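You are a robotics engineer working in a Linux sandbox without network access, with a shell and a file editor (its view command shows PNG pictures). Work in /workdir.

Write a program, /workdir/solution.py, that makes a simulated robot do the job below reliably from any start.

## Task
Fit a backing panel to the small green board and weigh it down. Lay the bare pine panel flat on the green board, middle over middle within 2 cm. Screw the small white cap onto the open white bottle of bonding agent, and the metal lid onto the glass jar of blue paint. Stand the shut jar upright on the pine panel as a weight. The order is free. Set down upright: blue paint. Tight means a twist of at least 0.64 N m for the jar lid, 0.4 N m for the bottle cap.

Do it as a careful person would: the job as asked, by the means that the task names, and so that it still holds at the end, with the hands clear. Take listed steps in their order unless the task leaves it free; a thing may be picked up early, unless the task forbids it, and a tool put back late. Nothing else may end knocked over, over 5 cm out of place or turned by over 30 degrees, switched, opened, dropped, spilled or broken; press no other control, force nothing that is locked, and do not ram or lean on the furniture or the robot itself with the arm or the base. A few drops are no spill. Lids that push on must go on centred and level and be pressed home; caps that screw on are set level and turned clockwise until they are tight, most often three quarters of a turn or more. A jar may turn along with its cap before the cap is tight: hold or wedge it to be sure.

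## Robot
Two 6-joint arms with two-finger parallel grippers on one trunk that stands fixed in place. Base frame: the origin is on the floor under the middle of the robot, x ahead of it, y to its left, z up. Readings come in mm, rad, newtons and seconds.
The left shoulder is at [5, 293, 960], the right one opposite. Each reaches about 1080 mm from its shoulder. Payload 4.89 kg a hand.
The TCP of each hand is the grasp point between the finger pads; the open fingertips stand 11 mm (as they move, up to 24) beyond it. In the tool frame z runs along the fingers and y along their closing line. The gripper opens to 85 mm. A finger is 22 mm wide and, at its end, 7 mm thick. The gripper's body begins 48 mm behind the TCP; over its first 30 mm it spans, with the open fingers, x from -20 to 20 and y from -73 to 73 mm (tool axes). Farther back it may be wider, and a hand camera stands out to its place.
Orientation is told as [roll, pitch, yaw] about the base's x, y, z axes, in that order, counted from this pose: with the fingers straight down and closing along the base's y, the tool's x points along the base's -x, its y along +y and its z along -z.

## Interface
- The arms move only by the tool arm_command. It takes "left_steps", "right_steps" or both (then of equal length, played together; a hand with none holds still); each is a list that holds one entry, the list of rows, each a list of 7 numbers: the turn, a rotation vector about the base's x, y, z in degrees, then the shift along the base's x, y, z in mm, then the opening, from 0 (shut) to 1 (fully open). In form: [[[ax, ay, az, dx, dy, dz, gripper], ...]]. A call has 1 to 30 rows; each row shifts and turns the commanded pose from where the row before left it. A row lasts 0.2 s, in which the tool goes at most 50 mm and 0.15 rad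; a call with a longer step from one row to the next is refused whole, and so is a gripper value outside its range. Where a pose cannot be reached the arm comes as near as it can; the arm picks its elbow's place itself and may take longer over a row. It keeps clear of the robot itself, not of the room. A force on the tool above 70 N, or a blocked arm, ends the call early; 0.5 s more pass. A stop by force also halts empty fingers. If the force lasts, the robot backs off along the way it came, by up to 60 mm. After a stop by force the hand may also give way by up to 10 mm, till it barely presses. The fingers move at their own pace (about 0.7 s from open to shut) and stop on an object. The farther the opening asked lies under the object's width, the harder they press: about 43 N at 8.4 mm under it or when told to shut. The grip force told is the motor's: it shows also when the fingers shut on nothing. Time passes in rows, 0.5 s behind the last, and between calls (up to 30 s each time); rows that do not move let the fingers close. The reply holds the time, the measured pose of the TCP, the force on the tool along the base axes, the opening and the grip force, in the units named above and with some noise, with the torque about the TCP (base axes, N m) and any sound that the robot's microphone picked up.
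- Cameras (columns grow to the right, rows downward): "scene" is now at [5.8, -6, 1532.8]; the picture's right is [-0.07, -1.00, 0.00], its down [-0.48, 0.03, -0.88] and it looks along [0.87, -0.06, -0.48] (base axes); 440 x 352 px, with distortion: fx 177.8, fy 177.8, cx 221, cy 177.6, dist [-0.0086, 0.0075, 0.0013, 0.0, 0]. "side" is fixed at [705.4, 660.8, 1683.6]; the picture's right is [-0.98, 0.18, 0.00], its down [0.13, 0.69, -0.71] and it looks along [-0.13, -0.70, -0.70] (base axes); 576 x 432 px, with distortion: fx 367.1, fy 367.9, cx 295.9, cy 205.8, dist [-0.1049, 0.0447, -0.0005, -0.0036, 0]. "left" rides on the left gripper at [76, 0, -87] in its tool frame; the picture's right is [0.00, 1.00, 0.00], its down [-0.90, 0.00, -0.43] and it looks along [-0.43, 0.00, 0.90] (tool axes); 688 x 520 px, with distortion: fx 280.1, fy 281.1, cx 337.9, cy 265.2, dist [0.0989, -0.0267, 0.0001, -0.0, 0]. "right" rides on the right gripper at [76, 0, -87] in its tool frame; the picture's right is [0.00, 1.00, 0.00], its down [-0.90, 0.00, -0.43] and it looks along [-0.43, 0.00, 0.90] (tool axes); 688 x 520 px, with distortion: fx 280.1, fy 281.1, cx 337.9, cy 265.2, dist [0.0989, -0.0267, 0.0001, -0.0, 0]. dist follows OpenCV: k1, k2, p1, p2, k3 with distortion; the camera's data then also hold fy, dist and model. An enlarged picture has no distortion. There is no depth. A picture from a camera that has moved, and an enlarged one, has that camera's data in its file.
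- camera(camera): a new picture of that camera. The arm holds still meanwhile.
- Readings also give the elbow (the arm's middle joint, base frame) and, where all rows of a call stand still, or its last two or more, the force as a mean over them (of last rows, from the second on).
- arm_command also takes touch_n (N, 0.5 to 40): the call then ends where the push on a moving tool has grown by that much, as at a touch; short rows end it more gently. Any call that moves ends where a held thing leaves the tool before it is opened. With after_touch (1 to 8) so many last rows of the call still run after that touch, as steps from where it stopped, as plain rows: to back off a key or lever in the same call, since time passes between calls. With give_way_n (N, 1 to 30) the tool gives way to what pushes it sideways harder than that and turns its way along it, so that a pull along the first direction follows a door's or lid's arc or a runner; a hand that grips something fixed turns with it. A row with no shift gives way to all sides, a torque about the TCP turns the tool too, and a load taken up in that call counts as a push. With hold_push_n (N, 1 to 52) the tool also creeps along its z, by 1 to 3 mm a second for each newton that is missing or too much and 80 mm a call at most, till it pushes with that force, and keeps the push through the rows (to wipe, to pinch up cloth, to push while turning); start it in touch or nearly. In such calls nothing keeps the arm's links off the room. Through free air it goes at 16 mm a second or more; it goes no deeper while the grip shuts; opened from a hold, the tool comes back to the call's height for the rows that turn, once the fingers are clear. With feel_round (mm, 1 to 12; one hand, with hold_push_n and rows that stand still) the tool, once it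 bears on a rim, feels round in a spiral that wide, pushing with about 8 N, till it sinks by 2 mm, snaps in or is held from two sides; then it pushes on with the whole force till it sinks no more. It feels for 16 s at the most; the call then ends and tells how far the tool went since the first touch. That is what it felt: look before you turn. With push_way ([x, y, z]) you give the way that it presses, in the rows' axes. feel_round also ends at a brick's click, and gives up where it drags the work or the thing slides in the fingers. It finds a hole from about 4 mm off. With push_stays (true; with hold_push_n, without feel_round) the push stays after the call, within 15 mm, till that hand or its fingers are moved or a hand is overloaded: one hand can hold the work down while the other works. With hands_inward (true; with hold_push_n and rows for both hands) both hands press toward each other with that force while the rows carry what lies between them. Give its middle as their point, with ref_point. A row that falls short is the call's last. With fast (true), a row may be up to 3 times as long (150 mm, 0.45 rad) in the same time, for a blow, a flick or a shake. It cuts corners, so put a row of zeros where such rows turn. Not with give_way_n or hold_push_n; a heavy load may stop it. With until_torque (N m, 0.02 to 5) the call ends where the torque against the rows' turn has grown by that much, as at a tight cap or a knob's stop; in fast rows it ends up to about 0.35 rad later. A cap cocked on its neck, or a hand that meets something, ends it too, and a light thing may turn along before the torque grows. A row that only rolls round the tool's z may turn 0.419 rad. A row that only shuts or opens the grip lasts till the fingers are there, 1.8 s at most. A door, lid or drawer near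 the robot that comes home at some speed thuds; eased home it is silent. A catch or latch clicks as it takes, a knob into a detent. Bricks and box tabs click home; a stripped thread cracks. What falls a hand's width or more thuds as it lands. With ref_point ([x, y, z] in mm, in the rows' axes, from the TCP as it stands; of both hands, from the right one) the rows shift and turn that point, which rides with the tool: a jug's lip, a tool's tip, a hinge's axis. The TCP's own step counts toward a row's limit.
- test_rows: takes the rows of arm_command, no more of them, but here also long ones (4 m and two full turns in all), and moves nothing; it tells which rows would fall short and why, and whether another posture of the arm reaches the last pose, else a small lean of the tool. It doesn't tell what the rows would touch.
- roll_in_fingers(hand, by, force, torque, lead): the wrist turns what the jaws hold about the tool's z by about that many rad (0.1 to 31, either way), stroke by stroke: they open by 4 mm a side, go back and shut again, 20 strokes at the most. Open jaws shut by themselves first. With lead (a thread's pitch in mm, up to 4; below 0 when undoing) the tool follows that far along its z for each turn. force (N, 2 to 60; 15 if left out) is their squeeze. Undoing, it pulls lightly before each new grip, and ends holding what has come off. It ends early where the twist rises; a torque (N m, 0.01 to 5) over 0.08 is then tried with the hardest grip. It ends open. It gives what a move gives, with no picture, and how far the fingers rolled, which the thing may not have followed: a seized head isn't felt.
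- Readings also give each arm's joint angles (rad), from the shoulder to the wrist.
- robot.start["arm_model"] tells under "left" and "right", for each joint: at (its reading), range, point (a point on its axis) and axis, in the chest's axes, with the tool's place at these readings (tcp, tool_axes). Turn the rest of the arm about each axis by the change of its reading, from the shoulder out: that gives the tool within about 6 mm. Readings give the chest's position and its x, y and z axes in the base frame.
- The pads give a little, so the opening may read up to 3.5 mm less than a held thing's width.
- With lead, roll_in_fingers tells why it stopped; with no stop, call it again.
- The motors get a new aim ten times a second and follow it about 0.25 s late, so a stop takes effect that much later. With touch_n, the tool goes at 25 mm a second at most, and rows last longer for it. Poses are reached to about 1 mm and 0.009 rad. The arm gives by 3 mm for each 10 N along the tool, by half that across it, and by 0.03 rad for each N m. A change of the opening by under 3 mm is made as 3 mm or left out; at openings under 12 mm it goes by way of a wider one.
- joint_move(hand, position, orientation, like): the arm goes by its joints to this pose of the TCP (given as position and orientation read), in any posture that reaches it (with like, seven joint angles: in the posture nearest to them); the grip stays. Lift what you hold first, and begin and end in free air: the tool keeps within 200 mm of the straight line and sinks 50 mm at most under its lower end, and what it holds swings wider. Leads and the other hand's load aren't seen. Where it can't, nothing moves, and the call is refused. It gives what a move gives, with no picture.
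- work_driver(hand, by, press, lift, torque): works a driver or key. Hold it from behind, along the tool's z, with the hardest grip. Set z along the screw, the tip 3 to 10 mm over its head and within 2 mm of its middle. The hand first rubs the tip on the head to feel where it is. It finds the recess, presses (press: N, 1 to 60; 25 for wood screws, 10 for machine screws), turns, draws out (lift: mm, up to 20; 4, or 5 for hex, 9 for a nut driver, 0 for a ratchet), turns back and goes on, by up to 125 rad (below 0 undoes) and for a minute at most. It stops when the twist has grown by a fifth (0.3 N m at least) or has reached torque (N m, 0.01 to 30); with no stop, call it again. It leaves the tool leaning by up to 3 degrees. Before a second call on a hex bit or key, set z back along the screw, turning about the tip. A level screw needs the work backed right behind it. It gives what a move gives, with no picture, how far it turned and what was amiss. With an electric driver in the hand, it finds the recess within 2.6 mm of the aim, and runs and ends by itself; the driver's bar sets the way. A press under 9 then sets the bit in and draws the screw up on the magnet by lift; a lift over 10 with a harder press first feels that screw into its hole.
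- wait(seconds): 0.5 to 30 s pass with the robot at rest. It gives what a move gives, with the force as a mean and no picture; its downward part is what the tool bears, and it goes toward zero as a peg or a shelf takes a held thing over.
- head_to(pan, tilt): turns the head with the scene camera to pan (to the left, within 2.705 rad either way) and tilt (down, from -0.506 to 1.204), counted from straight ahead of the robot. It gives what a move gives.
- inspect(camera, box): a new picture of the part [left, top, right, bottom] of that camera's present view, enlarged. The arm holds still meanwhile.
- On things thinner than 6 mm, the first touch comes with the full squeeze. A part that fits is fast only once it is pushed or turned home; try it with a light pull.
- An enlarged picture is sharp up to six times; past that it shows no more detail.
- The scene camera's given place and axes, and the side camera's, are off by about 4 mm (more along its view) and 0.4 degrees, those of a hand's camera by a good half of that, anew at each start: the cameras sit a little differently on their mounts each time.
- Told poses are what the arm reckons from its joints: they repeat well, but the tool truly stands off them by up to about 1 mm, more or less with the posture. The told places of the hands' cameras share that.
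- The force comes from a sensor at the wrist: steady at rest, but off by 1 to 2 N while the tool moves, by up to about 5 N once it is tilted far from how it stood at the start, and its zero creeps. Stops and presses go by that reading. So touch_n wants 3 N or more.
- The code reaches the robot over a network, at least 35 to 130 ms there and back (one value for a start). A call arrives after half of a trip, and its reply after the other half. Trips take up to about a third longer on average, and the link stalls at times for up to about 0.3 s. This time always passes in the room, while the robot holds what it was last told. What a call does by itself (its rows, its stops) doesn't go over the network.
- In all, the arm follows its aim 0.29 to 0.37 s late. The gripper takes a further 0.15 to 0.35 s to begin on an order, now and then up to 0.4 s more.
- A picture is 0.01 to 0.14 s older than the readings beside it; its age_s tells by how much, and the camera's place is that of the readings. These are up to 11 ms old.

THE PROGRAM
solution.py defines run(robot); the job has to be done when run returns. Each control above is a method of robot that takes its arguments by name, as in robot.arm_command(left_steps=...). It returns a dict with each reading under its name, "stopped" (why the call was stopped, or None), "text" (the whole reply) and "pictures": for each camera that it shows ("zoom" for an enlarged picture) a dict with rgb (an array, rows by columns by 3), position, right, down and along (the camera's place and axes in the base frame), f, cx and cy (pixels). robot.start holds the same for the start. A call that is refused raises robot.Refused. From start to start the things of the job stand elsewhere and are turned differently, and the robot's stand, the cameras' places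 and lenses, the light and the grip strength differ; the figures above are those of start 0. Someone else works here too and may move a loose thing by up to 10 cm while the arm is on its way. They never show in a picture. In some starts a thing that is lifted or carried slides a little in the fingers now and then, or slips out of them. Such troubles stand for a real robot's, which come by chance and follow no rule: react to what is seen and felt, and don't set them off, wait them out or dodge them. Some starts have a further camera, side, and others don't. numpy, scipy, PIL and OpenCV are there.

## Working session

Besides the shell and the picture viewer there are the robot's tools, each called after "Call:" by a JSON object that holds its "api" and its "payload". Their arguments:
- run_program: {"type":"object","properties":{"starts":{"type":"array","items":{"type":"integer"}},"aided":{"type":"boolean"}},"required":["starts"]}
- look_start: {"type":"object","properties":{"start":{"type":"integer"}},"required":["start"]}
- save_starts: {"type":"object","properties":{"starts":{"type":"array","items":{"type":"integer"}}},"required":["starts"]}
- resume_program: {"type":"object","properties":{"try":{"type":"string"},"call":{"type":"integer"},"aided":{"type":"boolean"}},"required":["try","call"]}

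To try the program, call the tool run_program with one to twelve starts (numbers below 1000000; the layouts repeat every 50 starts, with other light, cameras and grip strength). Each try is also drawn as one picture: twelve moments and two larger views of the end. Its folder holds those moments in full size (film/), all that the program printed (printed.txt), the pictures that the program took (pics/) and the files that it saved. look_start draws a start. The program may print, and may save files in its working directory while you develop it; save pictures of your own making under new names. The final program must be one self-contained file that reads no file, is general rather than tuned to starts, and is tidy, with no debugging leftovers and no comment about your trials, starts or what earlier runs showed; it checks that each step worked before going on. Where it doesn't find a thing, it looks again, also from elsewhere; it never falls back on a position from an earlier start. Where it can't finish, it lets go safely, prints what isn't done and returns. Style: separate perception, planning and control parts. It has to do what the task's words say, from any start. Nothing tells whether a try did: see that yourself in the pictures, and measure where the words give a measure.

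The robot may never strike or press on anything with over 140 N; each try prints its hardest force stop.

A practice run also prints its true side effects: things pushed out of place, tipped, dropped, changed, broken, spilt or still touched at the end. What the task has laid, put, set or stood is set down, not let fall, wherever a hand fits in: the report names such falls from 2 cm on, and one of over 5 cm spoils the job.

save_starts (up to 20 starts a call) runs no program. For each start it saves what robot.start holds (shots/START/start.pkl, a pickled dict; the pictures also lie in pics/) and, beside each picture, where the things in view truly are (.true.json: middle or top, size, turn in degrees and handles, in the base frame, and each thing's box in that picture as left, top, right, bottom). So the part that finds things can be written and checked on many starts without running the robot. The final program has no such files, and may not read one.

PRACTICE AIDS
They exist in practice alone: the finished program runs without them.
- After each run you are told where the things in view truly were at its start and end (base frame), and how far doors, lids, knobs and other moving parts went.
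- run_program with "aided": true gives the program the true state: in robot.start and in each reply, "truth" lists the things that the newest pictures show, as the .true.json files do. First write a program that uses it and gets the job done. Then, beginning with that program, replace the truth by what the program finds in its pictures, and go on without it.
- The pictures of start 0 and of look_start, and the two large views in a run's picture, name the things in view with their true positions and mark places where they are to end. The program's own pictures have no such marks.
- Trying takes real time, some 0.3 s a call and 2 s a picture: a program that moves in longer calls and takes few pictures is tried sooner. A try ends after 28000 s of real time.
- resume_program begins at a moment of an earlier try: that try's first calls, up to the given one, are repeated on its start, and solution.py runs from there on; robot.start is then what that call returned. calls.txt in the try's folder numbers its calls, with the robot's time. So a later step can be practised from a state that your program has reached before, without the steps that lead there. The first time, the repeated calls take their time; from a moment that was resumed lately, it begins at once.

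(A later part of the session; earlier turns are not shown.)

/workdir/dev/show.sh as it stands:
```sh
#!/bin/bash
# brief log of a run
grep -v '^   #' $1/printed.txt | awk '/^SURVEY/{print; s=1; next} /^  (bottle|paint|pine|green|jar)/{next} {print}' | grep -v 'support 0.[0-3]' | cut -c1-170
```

```bash
cd /workdir && cat src/30_scene* src/31_steps*
```

```text
# ======================================================================================================
# Planning: the scene and clear motions through it
# ======================================================================================================

CABINET_FRONT, CABINET_UNDERSIDE = 780.0, 1390.0
ROOMY = 25.0
HOME = {hand: tool_pose([400, 430 * SIDE[hand], 1230]) for hand in HANDS}


@dataclass(frozen=True)
class Scene:
    """The counter, the clutter on it (heights, and distances to it), the things by name and the arms by hand."""
    level: float
    edge: float
    clutter: np.ndarray
    to_clutter: np.ndarray
    things: dict
    arms: dict

    def __getitem__(self, shape):
        if shape.name not in self.things:
            raise NoWay(f"the {shape.name} is not to be seen")
        return self.things[shape.name]

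    def with_thing(self, thing):
        return replace(self, things={**self.things, thing.shape.name: thing})

    def without(self, *shapes):
        names = [shape.name for shape in shapes]
        return replace(self, things={name: thing for name, thing in self.things.items() if name not in names})

    def with_arm(self, arm):
        return replace(self, arms={**self.arms, arm.hand: arm})

    def clutter_gaps(self, points):
        layer = np.clip((points[..., 2] - self.level) // 10, 0, self.to_clutter.shape[2] - 1).astype(int)
        return self.to_clutter[(*ROOM_GRID.index(points), layer)]

    def others(self, thing):
        return list(self.without(thing.shape).things.values())

    def room_for(self, thing):
        """The least gap between a thing and all else on the counter."""
        skin = thing.skin()
        gaps = [min(other.distance(skin).min(), thing.distance(other.skin()).min()) for other in self.others(thing)]
        return min([self.clutter_gaps(skin).min(), *gaps])

    def arm_gap(self, hand, pose, opening):
        """The least room around an arm with its tool at this pose, ROOMY at the most; below 0 if it can't be there.

        The clutter's bulk is overrated, so it only ever makes a pose tight."""
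        angles = arm_angles(hand, pose)
        if angles is None:
            return -99.0
        middles, radii = arm_balls(hand, angles)
        points = np.concatenate([pose.to_base(hand_points(opening)), middles])
        radii = np.concatenate([np.zeros(len(points) - len(radii)), radii])
        if (box_distance(self.edge - points[:, 0], points[:, 2] - self.level) < radii + 1).any():
            return -99.0
        near_arms = [arm for arm in self.arms.values() if arm.hand != hand and norm(arm.tool.at - pose.at) < 500]
        gaps = [solid.distance(points) for solid in [*self.things.values(), *near_arms]]
        gaps.append(box_distance(CABINET_FRONT - points[:, 0], CABINET_UNDERSIDE - points[:, 2]))
        gaps.append(np.maximum(self.clutter_gaps(points), radii) + 5)
        return min(ROOMY, np.min(gaps - radii))

    def path_gap(self, hand, poses, opening):
        if not arm_follows(hand, poses):
            return -99.0
        return min(self.arm_gap(hand, pose, opening) for pose in poses)

    def relief(self):
        """How high a carried thing has to pass over each cell."""
        ground = ROOM_GRID.points(self.level)
        heights = ndimage.grey_dilation(self.clutter, size=(5, 5))
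        for solid in self.things.values():
            heights = np.maximum(heights, (solid.top - self.level) * (solid.beside(ground) < 9))
        return heights


def make_scene(level, things, edge, clutter):
    """The scene with the arms at home; a block stands in for what a raised panel hides under itself."""
    filled = clutter[..., None] > np.arange(0, 300, 10)
    filled[-1, 0, 0] = True
    to_clutter = ndimage.distance_transform_edt(~filled, sampling=(ROOM_GRID.cell, ROOM_GRID.cell, 10))
    scene = Scene(level, edge, clutter, to_clutter, things, {hand: Arm(hand, HOME[hand], OPEN) for hand in HANDS})
    panel = things.get(PANEL.name)
    if panel and panel.at[2] > level + BOARD.height + 6:
        return scene.with_thing(Thing(Board("stand", 80.0, 80.0, panel.at[2] - level), np.append(panel.at[:2], level)))
    return scene


def arm_follows(hand, poses):
    """Whether the arm reaches all of these poses without a joint having to swing round."""
    angles = [arm_angles(hand, pose) for pose in poses]
    return all(each is not None for each in angles) and np.abs(np.diff(angles, axis=0)).max(initial=0) < 1.0


def line(start, goal, step=30.0, swing=0.12):
    """Poses along the straight way, from the start to the goal."""
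    distance, angle = start.gap(goal)
    count = max(math.ceil(distance / step), math.ceil(angle / swing - 1e-6))
    return [start.toward(goal, k / count) for k in range(count)] + [goal]


def smooth_path(poses, step):
    """The same way in steps of this length at the most, gathering speed at its start and losing it at its end."""
    along = np.cumsum([0.0] + [distance + 200 * angle + 1e-6 for distance, angle in map(Pose.gap, poses, poses[1:])])
    speeds = np.arange(1, math.ceil(along[-1] / step) + 5)
    speeds = np.minimum(np.minimum(speeds, speeds[::-1]), 5)
    places = np.interp(np.cumsum(speeds) / speeds.sum() * along[-1], along, np.arange(len(poses)))
    return poses[:1] + [poses[int(k)].toward(poses[math.ceil(k)], k % 1) for k in places]


def joint_line(hand, start, goal):
    """Poses along which all joints turn evenly from the start to the goal."""
    first, last = arm_angles(hand, start, spare=0.0), arm_angles(hand, goal, spare=0.0)
    if first is None or last is None:
        return line(start, goal)
    for count in itertools.count(max(1, math.ceil(np.abs(last - first).max() / 0.13)), 2):
        poses = [arm_chain(hand, angles)[1] for angles in np.linspace(first, last, count + 1)]
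        if all(distance < 42 and angle < 0.135 for distance, angle in map(Pose.gap, poses, poses[1:])):
            return poses


def plan_transit(scene, hand, start, goal, opening):
    """A way through free air and its least gap: direct if that is roomy, else higher and clear of the wall cabinet."""
    def way_out(pose, rise, height, front):
        risen = pose + UP * max(0.0, scene.level + rise - pose.at[2])
        gate = Pose(np.array([min(pose.at[0], front), pose.at[1], max(risen.at[2], scene.level + height)]), pose.axes)
        return line(pose, risen)[:-1] + line(risen, gate)[:-1] + [gate]

    wanted = min(20.0, scene.arm_gap(hand, start, opening), scene.arm_gap(hand, goal, opening)) - 1
    ways = []
    for detour in ((0, 0, 2e3), (200, 0, 2e3), (0, 230, 700), (170, 230, 700), (200, 280, 640), (280, 0, 2e3)):
        out, back = way_out(start, *detour), way_out(goal, *detour)
        poses = out[:-1] + joint_line(hand, out[-1], back[-1]) + back[-2::-1]
        ways.append((min(scene.arm_gap(hand, pose, opening) for pose in poses[1:]), poses))
        if ways[-1][0] >= wanted:
            break
    return max(ways, key=lambda way: way[0])


def needed_lift(relief, level, body, places):
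    """How far a body (points, as it stands) has to be lifted to pass at each of some places (shifts from there)."""
    body = body[body[:, 2] < level + relief.max()]
    under = relief[ROOM_GRID.index(body[:, :2] + places[..., None, :2])]
    return np.where(under > 0, level + under - body[:, 2], 0).max(-1, initial=0)


def plan_route(scene, body, start, goal, radius):
    """Shifts that take a body from start to goal, low and round other things, and over them only where it must."""
    grid = Grid(10.0)
    relief = scene.relief()
    lifts = np.array([needed_lift(relief, scene.level, body, row - start[:2]) for row in grid.xy])
    cost = 1 + np.minimum(lifts, 1) * 6 + lifts / 3
    cost += 0.5 * blur(cost, 1.2)
    cost[grid.xy[..., 0] < min(scene.edge + radius + 10, start[0] - 10, goal[0] - 10)] = 1e4
    way = grid.xy[tuple(np.array(cheapest_way(cost, grid.index(start), grid.index(goal))).T)]
    way = ndimage.gaussian_filter1d(np.vstack([start[:2], way[1:-1], goal[:2]]), 1.2, axis=0, mode="nearest")
    places = np.vstack([start[:2], way[1:-1], goal[:2]]) - start[:2]
    heights = np.maximum(needed_lift(relief, scene.level, body, places), 0)
    heights[-1] = max(heights[-1], goal[2] - start[2])
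    return np.column_stack([places, eased(heights + 12)])


def eased(heights):
    """Heights along a way, raised so that each rise comes early and none is steep."""
    heights = ndimage.maximum_filter1d(heights, 3)
    steps = np.arange(len(heights))
    return (heights - 15 * np.abs(steps[:, None] - steps)).max(1)


def cheapest_way(cost, start, goal):
    start, goal = tuple(map(int, start)), tuple(map(int, goal))
    before, queue = {}, [(0.0, start, None)]
    while goal not in before:
        total, cell, previous = heapq.heappop(queue)
        if cell not in before:
            before[cell] = previous
            for di, dj in itertools.product((-1, 0, 1), repeat=2):
                i, j = cell[0] + di, cell[1] + dj
                if 0 <= i < cost.shape[0] and 0 <= j < cost.shape[1] and (i, j) not in before:
                    heapq.heappush(queue, (total + cost[i, j] * math.hypot(di, dj), (i, j), cell))
    way = [goal]
    while way[-1] != start:
        way.append(before[way[-1]])
    return way[::-1]


# ======================================================================================================
# Planning: grips, places and carries for the steps of the job
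# ======================================================================================================

HOLDER, TURNER = "right", "left"
TIGHT_GAP = 4.0
VARIETY = np.random.default_rng(0)


@dataclass(frozen=True)
class Grip:
    """A hand's pose on a thing, the width it shuts on, and the shift from there to where it waits and looks."""
    hand: str
    pose: Pose
    width: float
    back: np.ndarray

    @property
    def opening(self):
        return min(OPEN, self.width + 28)

    def __add__(self, shift):
        return replace(self, pose=self.pose + shift)

    def gap(self, scene):
        return scene.path_gap(self.hand, [self.pose + self.back * share for share in (0, 0.3, 0.6, 1)], self.opening)


@dataclass(frozen=True)
class Carry:
    thing: Thing
    grip: Grip
    goal: np.ndarray
    onto: Thing = None


@dataclass(frozen=True)
class Shutting:
    container: Thing
    closure: Thing
    hold: Grip


@dataclass(frozen=True)
class Laying:
    leans: dict

    def paths(self, panel_poses, gap):
        return {hand: [pinch_pose(hand, pose, self.leans[hand], gap) for pose in panel_poses] for hand in HANDS}

    def goals(self, panel_pose, gap):
        return {hand: pinch_pose(hand, panel_pose, self.leans[hand], gap) for hand in HANDS}


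def top_grip(hand, thing, yaw, lean, camera_ahead):
    """A grip on the cap, lid or neck of a thing, with the pads' lowest corner just above its shoulder."""
    width, low = thing.shape.pinch
    pose = tool_pose(thing.at + UP * (low + 9 * math.cos(lean) + 11 * math.sin(lean)), yaw, lean)
    axes = pose.axes * ([-1, -1, 1] if camera_ahead else 1)
    return Grip(hand, Pose(pose.at - axes[:, 2] * (finger_reach(width) - 9), axes), width, -70 * axes[:, 2])


def side_grip(thing, yaw):
    """A low grip on a container's body from the front; the camera hangs down beyond the counter's edge."""
    pose = tool_pose(thing.at + UP * 44 - heading(yaw) * 3, yaw, rad(78))
    return Grip(HOLDER, pose, 2 * thing.shape.radius, -80 * heading(yaw))


def best_first(rated):
    """The choices of (gap, cost, choice) that have room, best first; chance settles near ties, so retries differ."""
    merits = [(gap - cost + VARIETY.uniform(0, 1.5), choice) for gap, cost, choice in rated if gap >= TIGHT_GAP]
    return [choice for _, choice in sorted(merits, key=lambda each: -each[0])]


def top_grips(scene, thing, hands, leans, shift=None):
    """The grips on a thing's top that have room where it stands and, given a shift, where it goes."""
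    scene, rated = scene.without(thing.shape), []
    for hand, lean, yaw, camera_ahead in itertools.product(hands, leans, range(-180, 180, 15), (False, True)):
        grip = top_grip(hand, thing, rad(yaw), rad(lean), camera_ahead)
        ends = [grip] if shift is None else [grip, grip + shift]
        if (lean or not camera_ahead) and arm_follows(hand, line(grip.pose, ends[-1].pose, 150)):
            angles = arm_angles(hand, grip.pose)
            strain = 0.5 * abs(angles[5]) + 2 * abs(angles[4] - math.pi / 2) + 8 * max(0.0, 0.8 - angles[2])
            rated.append((min(end.gap(scene) for end in ends), lean / 15 + 5 * camera_ahead + strain, grip))
    return best_first(rated)


def plan_pick(scene, closure):
    """A level grip for the hand that screws a cap or lid on."""
    for grip in top_grips(scene, closure, [TURNER], [0]):
        return grip
    raise NoWay(f"no room to pick up the {closure.shape.name}")


def carry_route(scene, hand, pose, thing, goal):
    """Shifts of a hand that carry a thing from where it is to just above a goal, or None."""
    scene, width = scene.without(thing.shape), thing.shape.pinch[0]
    body = np.concatenate([thing.skin(), pose.to_base(hand_points(width))])
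    shifts = plan_route(scene, body, thing.at, goal, thing.shape.radius)
    return shifts if scene.path_gap(hand, [pose + shift for shift in shifts[::3]], width) > 2 else None


def plan_carry(scene, thing, goal):
    """A grip with which a thing can be carried to a goal, as low as may be."""
    best = None
    for grip in top_grips(scene, thing, HANDS, [0, 15, 30, 45], goal - thing.at)[:8]:
        shifts = carry_route(scene, grip.hand, grip.pose, thing, goal)
        if shifts is not None:
            excess = shifts[:, 2].max() - max(0.0, goal[2] - thing.at[2])
            if excess < 35:
                return Carry(thing, grip, goal)
            if best is None or excess < best[0] - 10:
                best = (excess, grip)
    if best is None:
        raise NoWay(f"no way to carry the {thing.shape.name}")
    return Carry(thing, best[1], goal)


def turner_pose(place, roll):
    """The turning hand, fingers down at a place, with its last joint at this angle."""
    angles = arm_angles(TURNER, tool_pose(place), spare=-1.0)
    if angles is None:
        raise NoWay("the turning hand does not reach the container")
    return tool_pose(place, roll - angles[5])


def plan_hold(scene, container, closure):
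    """The holding grip that leaves most room for itself and for the hand that turns: (gap, grip)."""
    scene = scene.without(container.shape)
    seated = container.at + UP * (container.shape.height - 9 + finger_reach(closure.pinch[0]))
    rated = []
    for yaw in (0, 10, 20, 30) if container.at[0] < scene.edge + 80 else ():
        grip = side_grip(container, rad(yaw))
        gap = grip.gap(scene)
        if gap >= TIGHT_GAP and arm_angles(TURNER, tool_pose(seated + UP * 50), spare=-1.0) is not None:
            sweep = [turner_pose(seated, roll) for roll in np.linspace(-2.8, 2.8, 9)]
            gap = min(gap, scene.without(closure).path_gap(TURNER, sweep, min(OPEN, closure.pinch[0] + 12)))
            rated.append((gap, abs(yaw - 12) / 5, (gap, grip)))
    for choice in best_first(rated):
        return choice
    raise NoWay(f"no room to hold the {container.shape.name}")


def plan_shutting(scene, shape, closure):
    """Shut a container where it stands if it can be held there, else first carry it to the counter's front edge."""
    container = scene[shape]

    def shutting(there):
        gap, hold = plan_hold(scene, there, closure)
        plan_pick(scene.with_thing(there).with_arm(Arm(HOLDER, hold.pose, hold.width)), scene[closure])
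        return Shutting(there, scene[closure], hold)

    with suppress(NoWay):
        return shutting(container)
    rated = []
    for y in np.arange(-240, 241, 15.0):
        there = replace(container, at=np.array([scene.edge + 72, y, scene.level]))
        room = min(scene.room_for(there), 50)
        with suppress(NoWay):
            if room > 12:
                rated.append((plan_hold(scene, there, closure)[0], norm(there.at - container.at) / 100 - room / 5, there))
    for there in best_first(rated)[:5]:
        with suppress(NoWay):
            shutting(there)
            return plan_carry(scene, container, there.at)
    raise NoWay(f"no place to shut the {shape.name}")


def plan_standing(scene):
    return replace(plan_carry(scene, scene[JAR], scene[PANEL].at + UP * PANEL.height), onto=scene[PANEL])


def plan_parking(scene, thing, wanted):
    """A roomy place for a thing that is in the way, such that the wanted step can be planned."""
    places = [np.array([x, y, scene.level]) for x in np.arange(scene.edge + 90, 900, 30) for y in np.arange(-240, 241, 30)]
    rated = [(min(scene.room_for(replace(thing, at=place)), 90), norm(place - thing.at) / 20, place) for place in places]
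    tried = [thing.at]
    for place in best_first(rated):
        if min(norm(place - other) for other in tried) > 70 and len(tried) < 7:
            tried.append(place)
            with suppress(NoWay):
                wanted(scene.with_thing(replace(thing, at=place)))
                return plan_carry(scene, thing, place)
    raise NoWay(f"no place to put the {thing.shape.name} aside")


def pinch_pose(hand, panel_pose, lean, gap):
    """The panel is wider than the jaws, so each hand bears on a long side with the tips of its open fingers."""
    tips = tool_pose([0, SIDE[hand] * (PANEL.width / 2 + gap), 12], -SIDE[hand] * math.pi / 2, lean)
    return panel_pose.carrying(tips + tips.axes @ [11, 0, -finger_reach(OPEN)])


def laid_on(board):
    return Thing(PANEL, board.at + UP * BOARD.height, board.yaw)


def panel_route(scene, laying, start, goal):
    """The panel's poses on a straight way from the start to 60 mm above the goal, low over what lies between."""
    relief = scene.without(PANEL).relief()
    way = line(*(pose + UP * (scene.level - pose.at[2]) for pose in (start, goal)), 15.0)
    lifts = []
    for pose in way:
        hands = [tool.to_base(hand_points(OPEN)) for tool in laying.goals(pose, 0).values()]
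        lifts.append(needed_lift(relief, scene.level, np.concatenate([pose.to_base(PANEL.skin()), *hands]), np.zeros(2)))
    lifts[0] = max(lifts[0], start.at[2] - scene.level)
    lifts[-1] = max(lifts[-1], goal.at[2] - scene.level + 45)
    return [start] + [pose + UP * lift for pose, lift in zip(way, eased(np.array(lifts) + 15))]


def pinch_gap(scene, hand, lean, panel_pose):
    around = replace(scene.without(PANEL, BOARD), arms={})
    return min(around.arm_gap(hand, pinch_pose(hand, panel_pose + UP * rise, lean, 8), OPEN) for rise in (0, 30, 60, 90))


def plan_laying(scene):
    """How far each hand leans outward so that both have room at the panel and at the board."""
    ends = scene[PANEL].pose, laid_on(scene[BOARD]).pose
    leans = {hand: best_first([(min(pinch_gap(scene, hand, rad(lean), pose) for pose in ends), abs(lean - 24) / 2, rad(lean))
                               for lean in (12, 20, 28, 36)]) for hand in HANDS}
    if not all(leans.values()):
        raise NoWay("no room to take the panel between the hands")
    return Laying({hand: choices[0] for hand, choices in leans.items()})


def plan_next(scene, planners):
    """The first of the wanted steps that has room; if none has, a carry that makes room for one."""
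    reasons = []
    for planner in planners:
        try:
            return planner(scene)
        except NoWay as reason:
            reasons.append(str(reason))
    for planner, thing in itertools.product(planners, scene.things.values()):
        if isinstance(thing.shape, Round) and thing.at[2] < scene.level + 10:
            with suppress(NoWay):
                planner(scene.without(thing.shape))
                return plan_parking(scene, thing, planner)
    raise NoWay("; ".join(reasons))
```

```bash
cd /workdir && cat src/40_arms* src/50_hands* src/60_job*
```

```text
# ======================================================================================================
# Control: the arms and their cameras
# ======================================================================================================

STILL = np.zeros(6)
ROWS_PER_CALL = 30


def steps_along(poses):
    """The turn (degrees) and shift from each pose to the next."""
    return [np.concatenate([np.degrees(turn_vector(b.axes @ a.axes.T)), b.at - a.at]) for a, b in zip(poses, poses[1:])]


class Arms:
    """Moves both arms and keeps their latest readings."""

    def __init__(self, robot):
        self.robot, self.reading = robot, robot.start
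        self.asked = dict.fromkeys(HANDS, OPEN)
        self.lenses = {hand: Lens() for hand in HANDS}

    def read(self, hand, name):
        return np.array(self.reading[f"{hand}_{name}"], float)

    def pose(self, hand):
        axes = Rotation.from_euler("xyz", self.read(hand, "orientation")).as_matrix() @ FINGERS_DOWN
        return Pose(self.read(hand, "position"), axes)

    def opening(self, hand):
        return float(self.read(hand, "opening"))

    def view(self, hand):
        return View(self.robot.camera(camera=hand)["pictures"][hand], self.opening(hand), self.lenses[hand])

    def play(self, steps, **options):
        """Play each hand's steps together; return why the robot stopped them early, or None."""
        count = max(map(len, steps.values()))
        rows = {hand: [[*map(float, step), self.asked[hand] / OPEN] for step in own + [STILL] * (count - len(own))]
                for hand, own in steps.items()}
        for first in range(0, count, ROWS_PER_CALL):
            part = {f"{hand}_steps": [own[first:first + ROWS_PER_CALL]] for hand, own in rows.items()}
            try:
                self.reading = self.robot.arm_command(**part, **options)
            except self.robot.Refused as refusal:
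                raise Trouble(f"a motion was refused: {refusal}") from refusal
            if self.reading["stopped"]:
                break
        return self.reading["stopped"]

    def follow(self, paths, **options):
        """Take each hand along its poses, the first of which is where it is."""
        stopped = self.play({hand: steps_along(poses) + [STILL] for hand, poses in paths.items()}, **options)
        if stopped:
            raise Trouble(stopped)
        if any(self.pose(hand).gap(poses[-1])[0] > 10 for hand, poses in paths.items()):
            raise Trouble("an arm fell short of its aim")

    def move(self, goals, step=30.0, **options):
        """Take each hand straight to its goal."""
        self.follow({hand: line(self.pose(hand), goal, step) for hand, goal in goals.items()}, **options)

    def settle(self, goals):
        """Take each hand straight to a near goal, and make up for what it misses by."""
        for _ in range(2):
            misses = [self.pose(hand).gap(goal) for hand, goal in goals.items()]
            if all(distance < 0.8 and angle < 0.01 for distance, angle in misses):
                break
            self.move(goals, 10.0)

    def approach(self, goals):
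        """Go slowly to goals that lie close to things; a touch on the way is trouble."""
        self.move(goals, 5.0, touch_n=8)
        self.settle(goals)

    def touch_down(self, hands, depth):
        """Lower the hands gently until they meet something, which has to happen within this depth."""
        steps = [np.array([0, 0, 0, 0, 0, -1.25])] * math.ceil(depth / 1.25)
        if not self.play(dict.fromkeys(hands, steps), touch_n=4):
            raise Trouble("nothing was felt where a thing was to be set down")

    def rest(self):
        """Stand still for a moment, so that the forces are read as means."""
        self.reading = self.robot.wait(seconds=0.5)

    def set_opening(self, hand, opening):
        self.asked[hand] = opening
        self.play({hand: [STILL]})

    def holds(self, hand, width):
        return width - 6 < self.opening(hand) < width + 3


# ======================================================================================================
# Control: carrying out the planned steps
# ======================================================================================================

NEAR = 15.0
ROLL_END = 2.75
SEATED_DEPTH = {CAP: 6.0, LID: 8.5}     # how far the foot lies under the rim: on the thread's start, and when tight
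TIGHT_DEPTH = 11.3
SNUG_TORQUE = {CAP: 0.12, LID: 0.2}
LEAST_TORQUE = {CAP: 0.4, LID: 0.64}


@dataclass(frozen=True)
class Load:
    """A thing in a hand: where it was taken from, and the place of its foot in the tool frame."""
    hand: str
    thing: Thing
    foot: np.ndarray

    @property
    def width(self):
        return self.thing.shape.pinch[0]

    def placed(self, tool):
        return replace(self.thing, at=tool.to_base(self.foot))


class Pinch:
    """Both hands at the panel, whose pose they keep track of."""
    FORCE = 9.0

    def __init__(self, arms, laying, pose):
        self.arms, self.laying, self.pose = arms, laying, pose
        self.gap, self.idle = 0.0, None

    def squeeze(self):
        apart = self.arms.read("left", "force") - self.arms.read("right", "force")
        return (apart - self.idle) @ self.pose.axes[:, 1] / 2

    def holds(self):
        self.arms.rest()
        return self.squeeze() > self.FORCE / 3

    def take(self):
        arms = self.arms
        arms.approach(self.laying.goals(self.pose, 8))
        arms.rest()
        self.idle = arms.read("left", "force") - arms.read("right", "force")
        arms.move(self.laying.goals(self.pose, 0), 2.0)
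        while (missing := self.FORCE - self.squeeze()) > 1.5:
            if self.gap < -7:
                raise Trouble("the panel is not between the hands")
            inward = min(2.0, missing / 2.6)
            self.shift_outward(-inward)
            self.gap -= inward

    def shift_outward(self, distance):
        count = math.ceil(abs(distance) / 2)
        step = np.concatenate([np.zeros(3), self.pose.axes[:, 1] * distance / count])
        self.arms.play({hand: [SIDE[hand] * step] * count + [STILL] * 3 for hand in HANDS})

    def follow(self, poses, step=25.0):
        poses = smooth_path(poses, step)
        try:
            self.arms.follow(self.laying.paths(poses, self.gap))
        finally:
            tool = self.arms.pose("left").at
            self.pose = min(poses[::-1], key=lambda pose: norm(self.laying.goals(pose, 0)["left"].at - tool) // 5)

    def set_down(self, goal):
        self.follow([self.pose, goal + UP * max(8.0, self.pose.at[2] - goal.at[2]), goal + UP * 8], 10.0)
        self.arms.touch_down(HANDS, 16)

    def let_go(self):
        if self.idle is not None:
            self.shift_outward(7 - self.gap)
        self.arms.move({hand: self.arms.pose(hand) + UP * 80 for hand in HANDS}, 15.0)


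class Worker:
    """Carries out planned steps in a scene, and checks by sight and feel as it goes."""

    def __init__(self, arms, scene):
        self.arms, self.planned = arms, scene

    @property
    def scene(self):
        arms = {hand: Arm(hand, self.arms.pose(hand), self.arms.opening(hand)) for hand in HANDS}
        return replace(self.planned, arms=arms)

    def look(self, hands):
        return [self.arms.view(hand) for hand in hands]

    def locate(self, views, thing):
        """The thing's exact place, as the hands see it from close by."""
        found = Sight(views, self.planned.others(thing)).locate(thing)
        if found is None:
            raise Trouble(f"the {thing.shape.name} is not where it was expected")
        self.planned = self.planned.with_thing(found)
        return found

    def confirm(self, views, thing):
        found = self.locate(views, thing)
        if norm(found.at - thing.at) > NEAR:
            raise Trouble(f"the {thing.shape.name} has been moved")
        return found

    def travel(self, hand, goal, opening):
        gap, poses = plan_transit(self.scene, hand, self.arms.pose(hand), goal, opening)
        if gap < 3:
            raise NoWay(f"no clear way for the {hand} hand")
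        self.arms.asked[hand] = opening
        self.arms.follow({hand: poses})

    def go_home(self):
        """Take both hands clear by the roomiest way there is, and by feel where that is tight."""
        for hand in HANDS:
            if self.arms.pose(hand).gap(HOME[hand])[0] > NEAR:
                gap, poses = plan_transit(self.scene, hand, self.arms.pose(hand), HOME[hand], self.arms.asked[hand])
                self.arms.follow({hand: poses}, **({"touch_n": 10} if gap < 0 else {}))

    @contextmanager
    def gripping(self, grip, thing):
        """Look where exactly a thing is and shut the hand on it; after the block, let go and draw back."""
        arms, hand = self.arms, grip.hand
        self.travel(hand, grip.pose + grip.back, grip.opening)
        found = self.confirm(self.look([hand]), thing)
        pose = grip.pose + (found.at - thing.at)
        arms.move({hand: pose + grip.back})
        try:
            arms.approach({hand: pose})
            arms.set_opening(hand, 0)
            if not arms.holds(hand, grip.width):
                raise Trouble(f"the {thing.shape.name} is not between the fingers")
            yield Load(hand, found, arms.pose(hand).to_local(found.at))
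        finally:
            arms.set_opening(hand, grip.opening)
            arms.move({hand: arms.pose(hand) + grip.back}, 10.0)

    def bring(self, load, goal):
        """Carry a held thing to just above a goal."""
        pose = self.arms.pose(load.hand)
        shifts = carry_route(self.scene, load.hand, pose, load.placed(pose), goal)
        if shifts is None:
            raise NoWay(f"no way to carry the {load.thing.shape.name}")
        self.arms.follow({load.hand: smooth_path([pose] + [pose + shift for shift in shifts], 20.0)})
        if not self.arms.holds(load.hand, load.width):
            raise Trouble(f"the {load.thing.shape.name} has slipped out")

    def set_down(self, load, goal):
        pose = self.arms.pose(load.hand)
        self.arms.move({load.hand: pose + (goal + UP * 10 - load.placed(pose).at)}, 10.0)
        self.arms.touch_down([load.hand], 20)
        self.planned = self.planned.with_thing(replace(load.thing, at=goal))

    @contextmanager
    def putting_back(self, load):
        """If the block meets trouble while the thing is still held, set that down where it came from."""
        try:
            yield
        except Trouble:
            self.arms.rest()
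            if self.arms.holds(load.hand, load.width):
                self.bring(load, load.thing.at)
                self.set_down(load, load.thing.at)
            raise

    def carry(self, plan):
        with self.gripping(plan.grip, plan.thing) as load, self.putting_back(load):
            goal = plan.goal
            self.bring(load, goal)
            if plan.onto:
                self.planned = self.planned.with_thing(load.placed(self.arms.pose(load.hand)))
                goal = goal + self.confirm(self.look([load.hand]), plan.onto).at - plan.onto.at
            self.set_down(load, goal)

    def lay(self, plan):
        arms, panel = self.arms, self.planned[PANEL]
        for hand, pose in plan.goals(panel.pose + UP * 90, 8).items():
            self.travel(hand, pose, OPEN)
        origin = self.confirm(self.look(HANDS), panel).pose
        arms.move(plan.goals(origin + UP * 90, 8))
        pinch = Pinch(arms, plan, origin)
        try:
            pinch.take()
            try:
                goal = self.bring_over_board(pinch)
            except Trouble:
                if pinch.holds():
                    pinch.follow(panel_route(self.scene, plan, pinch.pose, origin))
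                    pinch.set_down(origin)
                raise
            pinch.set_down(goal)
            self.planned = self.planned.with_thing(laid_on(self.planned[BOARD]))
        finally:
            pinch.let_go()

    def bring_over_board(self, pinch):
        """Carry the panel over the board, and follow the board if it is moved meanwhile; return where it is to lie."""
        for _ in range(3):
            board = self.planned[BOARD]
            pinch.follow(panel_route(self.scene, pinch.laying, pinch.pose, laid_on(board).pose))
            if not pinch.holds():
                raise Trouble("the panel has slipped out")
            self.planned = self.planned.with_thing(Thing(PANEL, pinch.pose.at, board.yaw))
            found = self.locate(self.look(HANDS), board)
            if norm(found.at - board.at) < NEAR:
                return laid_on(found).pose
            if min(pinch_gap(self.scene, hand, lean, laid_on(found).pose) for hand, lean in pinch.laying.leans.items()) < 2:
                break
        raise Trouble("the green board has been moved")

    def shut(self, plan):
        with self.gripping(plan.hold, plan.container) as container:
            with self.gripping(plan_pick(self.scene, plan.closure), plan.closure) as closure:
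                with self.putting_back(closure):
                    height = self.set_on(container.thing, closure.thing, closure.foot)
                depth = container.thing.top - self.run_down(plan.closure.shape, height)
                print("depth", depth)
                self.tighten(plan.closure.shape)

    def set_on(self, container, closure, foot):
        """Set the held closure on the neck; foot is its foot in the tool frame. Return the height of its foot."""
        arms, shape = self.arms, closure.shape
        hover = turner_pose(container.at + UP * (container.shape.height + 30 + foot[2]), ROLL_END)
        lifted = arms.pose(TURNER) + UP * (hover.at[2] - arms.pose(TURNER).at[2])
        aside = hover + hover.axes[:, 0] * -(2 * shape.radius - 20)
        arms.follow({TURNER: line(arms.pose(TURNER), lifted, 20.0)[:-1] + joint_line(TURNER, lifted, aside)})
        views = self.look([TURNER])
        tool = views[0].tool
        held, support = Sight(views).track(Thing(shape, tool.to_base(foot)), span=6, rises=(-4, -2, 0, 2))
        self.planned = self.planned.with_thing(held)
        neck = self.confirm(views, container).at + UP * container.shape.height
        foot = tool.to_local(held.at)

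        def placed(height):
            return {TURNER: Pose(neck + UP * height - hover.axes @ foot, hover.axes)}

        arms.move(placed(30))
        self.look([TURNER])
        arms.move(placed(5), 10.0)
        arms.settle(placed(5))
        arms.touch_down([TURNER], 20)
        depth = neck[2] - arms.pose(TURNER).to_base(foot)[2]
        print("touch depth", depth)
        if depth < SEATED_DEPTH[shape] - 3:
            arms.play({TURNER: [STILL] * 3}, hold_push_n=8, feel_round=4)
            print("felt depth", neck[2] - arms.pose(TURNER).to_base(foot)[2])
        return arms.pose(TURNER).to_base(foot)[2]

    def regrip(self, shape, roll, opening):
        """Open, turn the hand back to this angle of its last joint, and shut to this opening."""
        arms = self.arms
        arms.set_opening(TURNER, min(OPEN, shape.pinch[0] + 12))
        back = math.degrees(roll - arms.read(TURNER, "joint angles")[-1])
        count = math.ceil(abs(back) / 20)
        arms.play({TURNER: [np.array([0, 0, back / count, 0, 0, 0])] * count + [STILL] * 2})
        idle = arms.read(TURNER, "moment")[2]
        arms.set_opening(TURNER, opening)
        return idle

    def run_down(self, shape, height):
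        """Turn the closure clockwise, stroke by stroke, until it gets snug; return the height of its foot then."""
        arms, light = self.arms, shape.pinch[0] - 2.5
        arms.set_opening(TURNER, light)
        for _ in range(4):
            above = arms.pose(TURNER).at[2] - height
            count = int(math.degrees(arms.read(TURNER, "joint angles")[-1] + ROLL_END) / 10.5)
            stopped = arms.play({TURNER: [np.array([0, 0, -10.5, 0, 0, 0])] * count},
                                hold_push_n=6, until_torque=SNUG_TORQUE[shape])
            height = arms.pose(TURNER).at[2] - above
            if stopped:
                return height
            self.regrip(shape, ROLL_END, light)
        raise Trouble(f"the {shape.name} turns and turns without getting tight")

    def tighten(self, shape):
        """Turn on in small steps with the hardest grip until the wrist feels well over the least torque."""
        arms = self.arms
        roll = arms.read(TURNER, "joint angles")[-1]
        idle = self.regrip(shape, max(roll + 0.01, -1.5), 0)
        wanted, torques = 1.35 * LEAST_TORQUE[shape], [0.0]
        while torques[-1] < wanted and len(torques) < 30:
            degrees = np.clip((wanted - torques[-1]) / 0.3, 0.4, 1.5)
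            arms.play({TURNER: [np.array([0, 0, -degrees, 0, 0, 0])] + [STILL] * 3})
            torques.append(arms.read(TURNER, "moment")[2] - idle)
        print("torques", np.round(torques, 2))
        arms.play({TURNER: [np.array([0, 0, torques[-1] / 0.5, 0, 0, 0]), STILL]})
        if max(torques) < 1.1 * LEAST_TORQUE[shape]:
            raise Trouble(f"the {shape.name} did not get tight")


# ======================================================================================================
# The job: look, choose the next step, do it, and look again
# ======================================================================================================

# Place, yaw and lean (degrees) from which the left hand looks at the counter; the right hand mirrors them.
STATIONS = (((600, 340, 1230), 0, 18), ((620, 135, 1230), 0, 16), ((720, 230, 1150), -80, 0))
FURTHER_STATIONS = (((690, 150, 1170), -25, 25), ((560, 450, 1180), 10, 20))
ROUNDS = 12


class Job:
    def __init__(self, robot):
        self.arms = Arms(robot)
        self.level, self.scene = None, None
        self.shut = set()

    def look_from(self, stations):
        views = []
        for (x, y, z), yaw, lean in stations:
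            poses = {hand: tool_pose([x, y * SIDE[hand], z], rad(yaw) * SIDE[hand], rad(lean)) for hand in HANDS}
            self.arms.move(poses, 45.0)
            views += [self.arms.view(hand) for hand in HANDS]
        return views

    def shapes(self):
        bottle = [SHUT_BOTTLE] if BOTTLE.name in self.shut else [BOTTLE, CAP]
        jar = [SHUT_JAR] if JAR.name in self.shut else [JAR, LID]
        return [bottle[0], jar[0], PANEL, BOARD, *bottle[1:], *jar[1:]]

    def survey(self):
        """Find all things anew; where one is missing, look from further places too."""
        self.arms.asked = dict.fromkeys(HANDS, OPEN)
        views = self.look_from(STATIONS)
        if self.level is None:
            self.level = calibrate(views, list(self.arms.lenses.values()))
        things = find_things(views, self.level, self.shapes())
        if len(things) < len(self.shapes()):
            views += self.look_from(FURTHER_STATIONS)
            things = find_things(views, self.level, self.shapes())
        self.arms.move(HOME, 45.0)
        cover = covered_counter(views, self.level, things.values())
        edge = front_edge(cover)
        self.scene = make_scene(self.level, things, edge, clutter_heights(views, cover, self.level, edge))

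    def lies_on(self, upper, lower, within):
        upper, lower = self.scene.things.get(upper.name), self.scene.things.get(lower.name)
        return bool(upper and lower) and abs(upper.at[2] - lower.top) < 5 and norm((upper.at - lower.at)[:2]) < within

    def undone(self):
        """What is still to do, each with its planner, or with None while it has to wait for another step."""
        laid, jar_shut = self.lies_on(PANEL, BOARD, 12), JAR.name in self.shut
        steps = [("lay the panel on the green board", laid, plan_laying),
                 ("shut the paint jar", jar_shut, partial(plan_shutting, shape=JAR, closure=LID)),
                 ("stand the jar on the panel", self.lies_on(JAR, PANEL, 15), plan_standing if laid and jar_shut else None),
                 ("shut the bottle", BOTTLE.name in self.shut, partial(plan_shutting, shape=BOTTLE, closure=CAP))]
        return {words: planner for words, done, planner in steps if not done}

    def do(self, plan):
        worker = Worker(self.arms, self.scene)
        try:
            if isinstance(plan, Carry):
                worker.carry(plan)
            elif isinstance(plan, Laying):
                worker.lay(plan)
            else:
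                worker.shut(plan)
                self.shut.add(plan.container.shape.name)
        finally:
            worker.go_home()


def run(robot):
    job = Job(robot)
    for _ in range(ROUNDS):
        try:
            job.survey()
            if not job.undone():
                print("The job is done.")
                return
            job.do(plan_next(job.scene, [planner for planner in job.undone().values() if planner]))
        except Trouble as trouble:
            print("Trouble:", trouble)
    print("Not done:", "; ".join(job.undone()))
```

```bash
cd /workdir && ls runs/010_start61 | head -50; ls runs/010_start61 | wc -l; dev/show.sh runs/010_start61; dev/show.sh runs/010_start0
```

```text
009_survey.pkl
012_look.pkl
031_survey.pkl
034_look.pkl
039_look.pkl
046_look.pkl
048_look.pkl
082_survey.pkl
085_look.pkl
091_look.pkl
097_look.pkl
099_look.pkl
144_survey.pkl
147_look.pkl
166_survey.pkl
171_look.pkl
182_look.pkl
197_survey.pkl
200_look.pkl
206_look.pkl
220_survey.pkl
calls.txt
film
film.png
pics
printed.txt
solution.py
27
SURVEY #9 t8 level 910.4 cpu 3.8  
STEP carry paint jar [916.92 109.59 910.42] -> [609.    90.   910.38] left lean 30
  track paint jar moved [-0.87  0.3  -0.01] support 0.55 err [-2.95 -0.11  0.41]
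  track paint jar moved [-4.76  0.24 -0.02] support 0.55 err [-2.76  0.24  0.4 ]
      truth:  paint jar [919.0, 109.0, 962.0] -> [612.0, 89.0, 973.0] tilt 0
SURVEY #31 t56 level 910.4 cpu 3.3  
STEP shut paint jar
  track paint jar moved [-11.4   -1.97  -0.86] support 0.80 err [-10.69  -1.78   0.12]
  track jar lid moved [0.28 0.82 1.03] support 0.90 err [-0.3   0.31  1.57]
  track jar lid moved [-0.22  3.54  1.29] support 0.90 err [-0.22  0.54  1.84]
      truth: jar lid [630.0, 200.0, 918.0] -> [584.0, 147.0, 1051.0] tilt 0
      truth: jar lid [584.0, 147.0, 1051.0] -> [561.0, 124.0, 1052.0] tilt 0
  track jar lid moved [-0.62  0.15 -0.2 ] support 0.73 err [-0.24 -0.07  0.76]
  track paint jar moved [11.32  2.55 -0.23] support 0.86 err [ 0.64 -0.23  0.76]
  track paint jar moved [ 0.65 -2.56 -0.07] support 0.86 err [ 0.65 -0.56  0.92]
      truth: jar lid [561.0, 124.0, 1052.0] -> [612.0, 89.0, 1051.0] tilt 0
      truth: jar lid [612.0, 89.0, 1051.0] -> [613.0, 89.0, 1026.0] tilt 0
touch depth 8.94084533345415
depth 12.040845333454172
torques [0.   0.33 0.75 0.79 0.77 0.75 0.79 0.78 0.84 0.8  0.75 0.87]
SURVEY #82 t163 level 910.4 cpu 3.3  
STEP shut bottle
  track bottle moved [-7.1   0.34  1.81] support 0.59 err [-7.01 -0.04  2.52]
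  track bottle cap moved [-0.15  0.43  0.04] support 0.83 err [ 0.11 -0.07  0.24]
  track bottle cap moved [-0.89  1.    0.04] support 0.83 err [ 0.11 -0.    0.25]
  track bottle cap moved [-1.21  8.75  0.  ] support 0.43 err [ -27.21 -106.25    0.21]
      truth: bottle cap [650.0, 0.0, 918.0] -> [616.0, -60.0, 1082.0] tilt 0
      truth: bottle cap [616.0, -60.0, 1082.0] -> [596.0, -91.0, 1081.0] tilt 0
  track bottle cap moved [ 0.45 -0.22 -0.14] support 0.71 err [ 0.57 -0.18  0.22]
  track bottle moved [7.42 0.58 0.18] support 0.82 err [0.4  0.54 0.89]
  track bottle moved [0.2  1.28 0.21] support 0.82 err [0.2  0.28 0.93]
      truth: bottle cap [596.0, -91.0, 1081.0] -> [609.0, -99.0, 1082.0] tilt 0
      truth: bottle cap [609.0, -99.0, 1082.0] -> [609.0, -98.0, 1057.0] tilt 0
touch depth 7.455030254451913
depth 12.05503025445205
torques [0.   0.37 0.36 0.41 0.41 0.42 0.43 0.45 0.44 0.46 0.47 0.48 0.5  0.5  0.5  0.52 0.51 0.53 0.54]
SURVEY #144 t296 level 910.4 cpu 3.0  
STEP carry bottle [608.72 -98.85 909.82] -> [718.5  -30.   910.38] right lean 15
  track bottle moved [-0.62 -0.39  0.4 ] support 0.84 err [-0.9  -0.24  0.22]
  track bottle moved [4.91 0.81 0.6 ] support 0.84 err [-1.09 -0.19  0.43]
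      truth: ent bottle [609.0, -99.0, 976.0] -> [720.0, -30.0, 989.0] tilt 0
      truth: bottle cap [609.0, -99.0, 1040.0] -> [719.0, -29.0, 1052.0] tilt 0
SURVEY #166 t340 level 910.4 cpu 3.1  
STEP lay [20. 20.]
  track pine panel moved [-0.34  0.06  0.2 ] support 0.79 err [-0.13 -0.22  0.36] dyaw 0.1
  track pine panel moved [-2.12  1.78  0.22] support 0.79 err [-0.12 -0.22  0.37] dyaw 0.0
      truth: mple board [671.0, -200.0, 994.0] -> [651.0, 349.0, 997.0] tilt 1
  track green board moved [0.13 0.18 0.11] support 0.73 err [ 0.52 -0.58  0.16] dyaw -0.0
  track green board moved [-0.52 -0.6   0.05] support 0.73 err [ 0.48 -0.6   0.1 ] dyaw 0.0
      truth: mple board [651.0, 349.0, 997.0] -> [651.0, 349.0, 945.0] tilt 1
SURVEY #197 t407 level 910.4 cpu 3.8  
STEP carry paint jar [612.34  89.08 909.98] -> [651.66 347.26 947.44] left lean 0
  track paint jar moved [-0.81 -1.11  1.86] support 0.70 err [-1.48 -1.03  1.83]
      truth:  paint jar [613.0, 89.0, 961.0] -> [653.0, 348.0, 1011.0] tilt 0
      truth: jar lid [613.0, 88.0, 1009.0] -> [653.0, 348.0, 1058.0] tilt 0
  track pine panel moved [ 0.12  0.81 -0.04] support 0.84 err [ 0.79  0.07 -0.6 ] dyaw 0.3
  track pine panel moved [10.06  0.74 -0.04] support 0.42 err [-88.94  -0.26  -0.6 ] dyaw 0.1
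SURVEY #220 t452 level 910.4 cpu 3.6  
The job is done.
END t 459.0 cpu 37
SURVEY #9 t8 level 910.5 cpu 3.7  
STEP lay [20. 20.]
  track pine panel moved [-0.91  0.18  0.42] support 0.76 err [-0.33 -1.2   0.49] dyaw 0.2
  track pine panel moved [-2.26  1.82  0.39] support 0.76 err [-0.26 -1.18  0.46] dyaw 0.2
      truth: mple board [671.0, -252.0, 994.0] -> [666.0, 252.0, 997.0] tilt 2
      truth: mple board [666.0, 279.0, 919.0] -> [620.0, 250.0, 919.0] tilt 0
      truth: mple board [666.0, 252.0, 997.0] -> [666.0, 278.0, 998.0] tilt 2
  track green board moved [ 1.5  -0.88  1.18] support 0.67 err [-0.5   0.12  1.43] dyaw 0.4
      truth: mple board [666.0, 278.0, 998.0] -> [620.0, 250.0, 998.0] tilt 1
  track green board moved [0.62 0.09 1.11] support 0.73 err [0.11 0.2  1.35] dyaw 0.5
  track green board moved [-0.92  2.32  0.98] support 0.73 err [0.08 0.32 1.22] dyaw 0.4
      truth: mple board [620.0, 250.0, 998.0] -> [621.0, 250.0, 946.0] tilt 1
SURVEY #45 t81 level 910.5 cpu 4.2  
STEP carry paint jar [862.6  124.82 910.44] -> [609.    30.   910.48] left lean 30
  track paint jar moved [ 0.7  -0.96  0.04] support 0.65 err [ 1.3  -0.15  0.48]
  track paint jar moved [2.35 1.92 0.03] support 0.65 err [ 1.35 -0.08  0.47]
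      truth:  paint jar [862.0, 124.0, 962.0] -> [608.0, 30.0, 973.0] tilt 0
SURVEY #68 t128 level 910.5 cpu 4.3  
STEP shut paint jar
  track paint jar moved [-6.26 -0.09  0.01] support 0.74 err [-5.34 -0.16  0.49]
  track paint jar moved [1.77 3.83 0.01] support 0.74 err [-5.23 -0.17  0.49]
  track paint jar moved [-20.13   0.67   0.16] support 0.64 err [-0.13 -0.33  0.64]
  track jar lid moved [0.53 1.62 1.74] support 0.93 err [-0.35  0.24  2.68]
  track jar lid moved [-0.33  1.27  1.74] support 0.93 err [-0.33  0.27  2.68]
      truth: jar lid [630.0, 150.0, 918.0] -> [588.0, 95.0, 1049.0] tilt 0
      truth: jar lid [588.0, 95.0, 1049.0] -> [564.0, 70.0, 1049.0] tilt 0
  track jar lid moved [-0.54 -0.9   0.8 ] support 0.74 err [-0.33 -1.15  2.23]
  track paint jar moved [ 5.29  2.39 -0.05] support 0.85 err [-1.05  0.23  0.43]
  track paint jar moved [ 1.06  0.21 -0.01] support 0.85 err [-0.94  0.21  0.47]
      truth: jar lid [564.0, 70.0, 1049.0] -> [607.0, 33.0, 1049.0] tilt 0
      truth: jar lid [607.0, 33.0, 1049.0] -> [608.0, 33.0, 1025.0] tilt 1
touch depth -0.8461076671165983
felt depth 7.249498853164823
depth 11.849498853164846
torques [0.   0.45 0.67 0.68 0.71 0.67 0.78 0.79 0.79 0.78 0.8  0.8  0.69 0.78 0.77 0.68 0.76 0.91]
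SURVEY #126 t245 level 910.5 cpu 4.0  
STEP carry paint jar [608.14  31.99 910.41] -> [619.77 249.23 948.15] left lean 0
  track paint jar moved [-1.74  0.72  2.68] support 0.66 err [-1.6   0.71  3.09]
      truth:  paint jar [608.0, 32.0, 961.0] -> [621.0, 249.0, 1011.0] tilt 0
      truth: jar lid [608.0, 32.0, 1009.0] -> [621.0, 249.0, 1058.0] tilt 0
  track pine panel moved [ 0.51  0.02 -0.06] support 0.81 err [ 0.28 -0.75  0.09] dyaw 0.4
  track pine panel moved [-4.89 -5.02 -0.02] support 0.41 err [-90.89  37.98   0.13] dyaw -2.4
  track pine panel moved [-1.79 -6.97  0.  ] support 0.44 err [-45.79 -20.97   0.15] dyaw -89.4
SURVEY #148 t288 level 910.5 cpu 4.4 MISSING ['paint jar']
SURVEY #154 t298 level 910.5 cpu 5.6 MISSING ['green board']
STEP carry bottle [760.83 -50.18 910.78] -> [609.    75.   910.48] left lean 15
  track bottle moved [-0.53  0.89  0.84] support 0.86 err [-0.7  -0.3   1.62]
  track bottle moved [3.85 3.   1.5 ] support 0.86 err [-1.15  0.    2.28]
      truth: ent bottle [761.0, -50.0, 977.0] -> [610.0, 74.0, 989.0] tilt 0
SURVEY #176 t344 level 910.5 cpu 4.3 MISSING ['paint jar']
SURVEY #182 t354 level 910.5 cpu 5.6  
STEP shut bottle
  track bottle moved [-6.25 -0.73  1.99] support 0.67 err [-6.16 -1.68  2.72]
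  track bottle moved [5.84 5.24 2.04] support 0.67 err [-6.16 -1.76  2.78]
  track bottle moved [-10.39  -3.21  -0.06] support 0.54 err [-1.39 -1.21  0.68]
  track bottle cap moved [-0.38  1.1   0.08] support 0.84 err [-0.36 -0.47  0.34]
  track bottle cap moved [-1.46  1.56  0.06] support 0.84 err [-0.46 -0.44  0.32]
      truth: bottle cap [650.0, -50.0, 918.0] -> [599.0, 74.0, 1086.0] tilt 1
  track bottle cap moved [-0.73  0.01  2.88] support 0.64 err [-1.4   0.54 -0.27]
  track bottle moved [5.98 1.42 0.09] support 0.88 err [-1.18  0.66  0.83]
  track bottle moved [-0.16  3.57  0.14] support 0.88 err [-1.16  0.57  0.88]
      truth: bottle cap [596.0, 80.0, 1085.0] -> [610.0, 74.0, 1082.0] tilt 0
      truth: bottle cap [610.0, 74.0, 1082.0] -> [610.0, 74.0, 1057.0] tilt 0
touch depth 7.701698035574509
depth 11.901698035574327
torques [0.   0.29 0.31 0.35 0.38 0.38 0.4  0.4  0.42 0.42 0.44 0.45 0.46 0.47 0.48 0.49 0.51 0.52 0.52 0.54]
SURVEY #247 t485 level 910.5 cpu 4.0 MISSING ['paint jar']
SURVEY #253 t495 level 910.5 cpu 4.9  
The job is done.
END t 501.3 cpu 60
```

```bash
cd /workdir && ls shots | head -30; cat shots/0/pics/*scene*.true.json | head -c 3500; nproc; free -g
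```

```text
0
1
10
11
12
13
14
15
16
17
18
19
2
3
4
5
6
7
8
9
{"time_s": 0.0, "things": [{"name": "pine sample board", "centre": [670.0, -250.0, 994.0], "size": [160.0, 89.0, 19.0], "yaw": 180.0, "tilt": 0, "foot_top_z": [985.0, 1004.0], "box": [250, 197, 278, 222]}, {"name": "green sample board", "centre": [666.0, 279.0, 919.0], "size": [160.0, 89.0, 19.0], "yaw": -21.0, "tilt": 0, "foot_top_z": [910.0, 929.0], "box": [134, 213, 171, 242]}, {"name": "spare bonding agent bottle", "centre": [761.0, -49.0, 976.0], "size": [59.0, 59.0, 133.0], "yaw": -41.0, "tilt": 0, "foot_top_z": [910.0, 1043.0], "box": [214, 190, 226, 215]}, {"name": "blue paint jar", "centre": [862.0, 124.0, 961.0], "size": [82.0, 82.0, 103.0], "yaw": 179.0, "tilt": 0, "foot_top_z": [910.0, 1013.0], "box": [181, 185, 197, 205]}]}2
               total        used        free      shared  buff/cache   available
Mem:               3           0           3           0           0           3
Swap:              0           0           0
```

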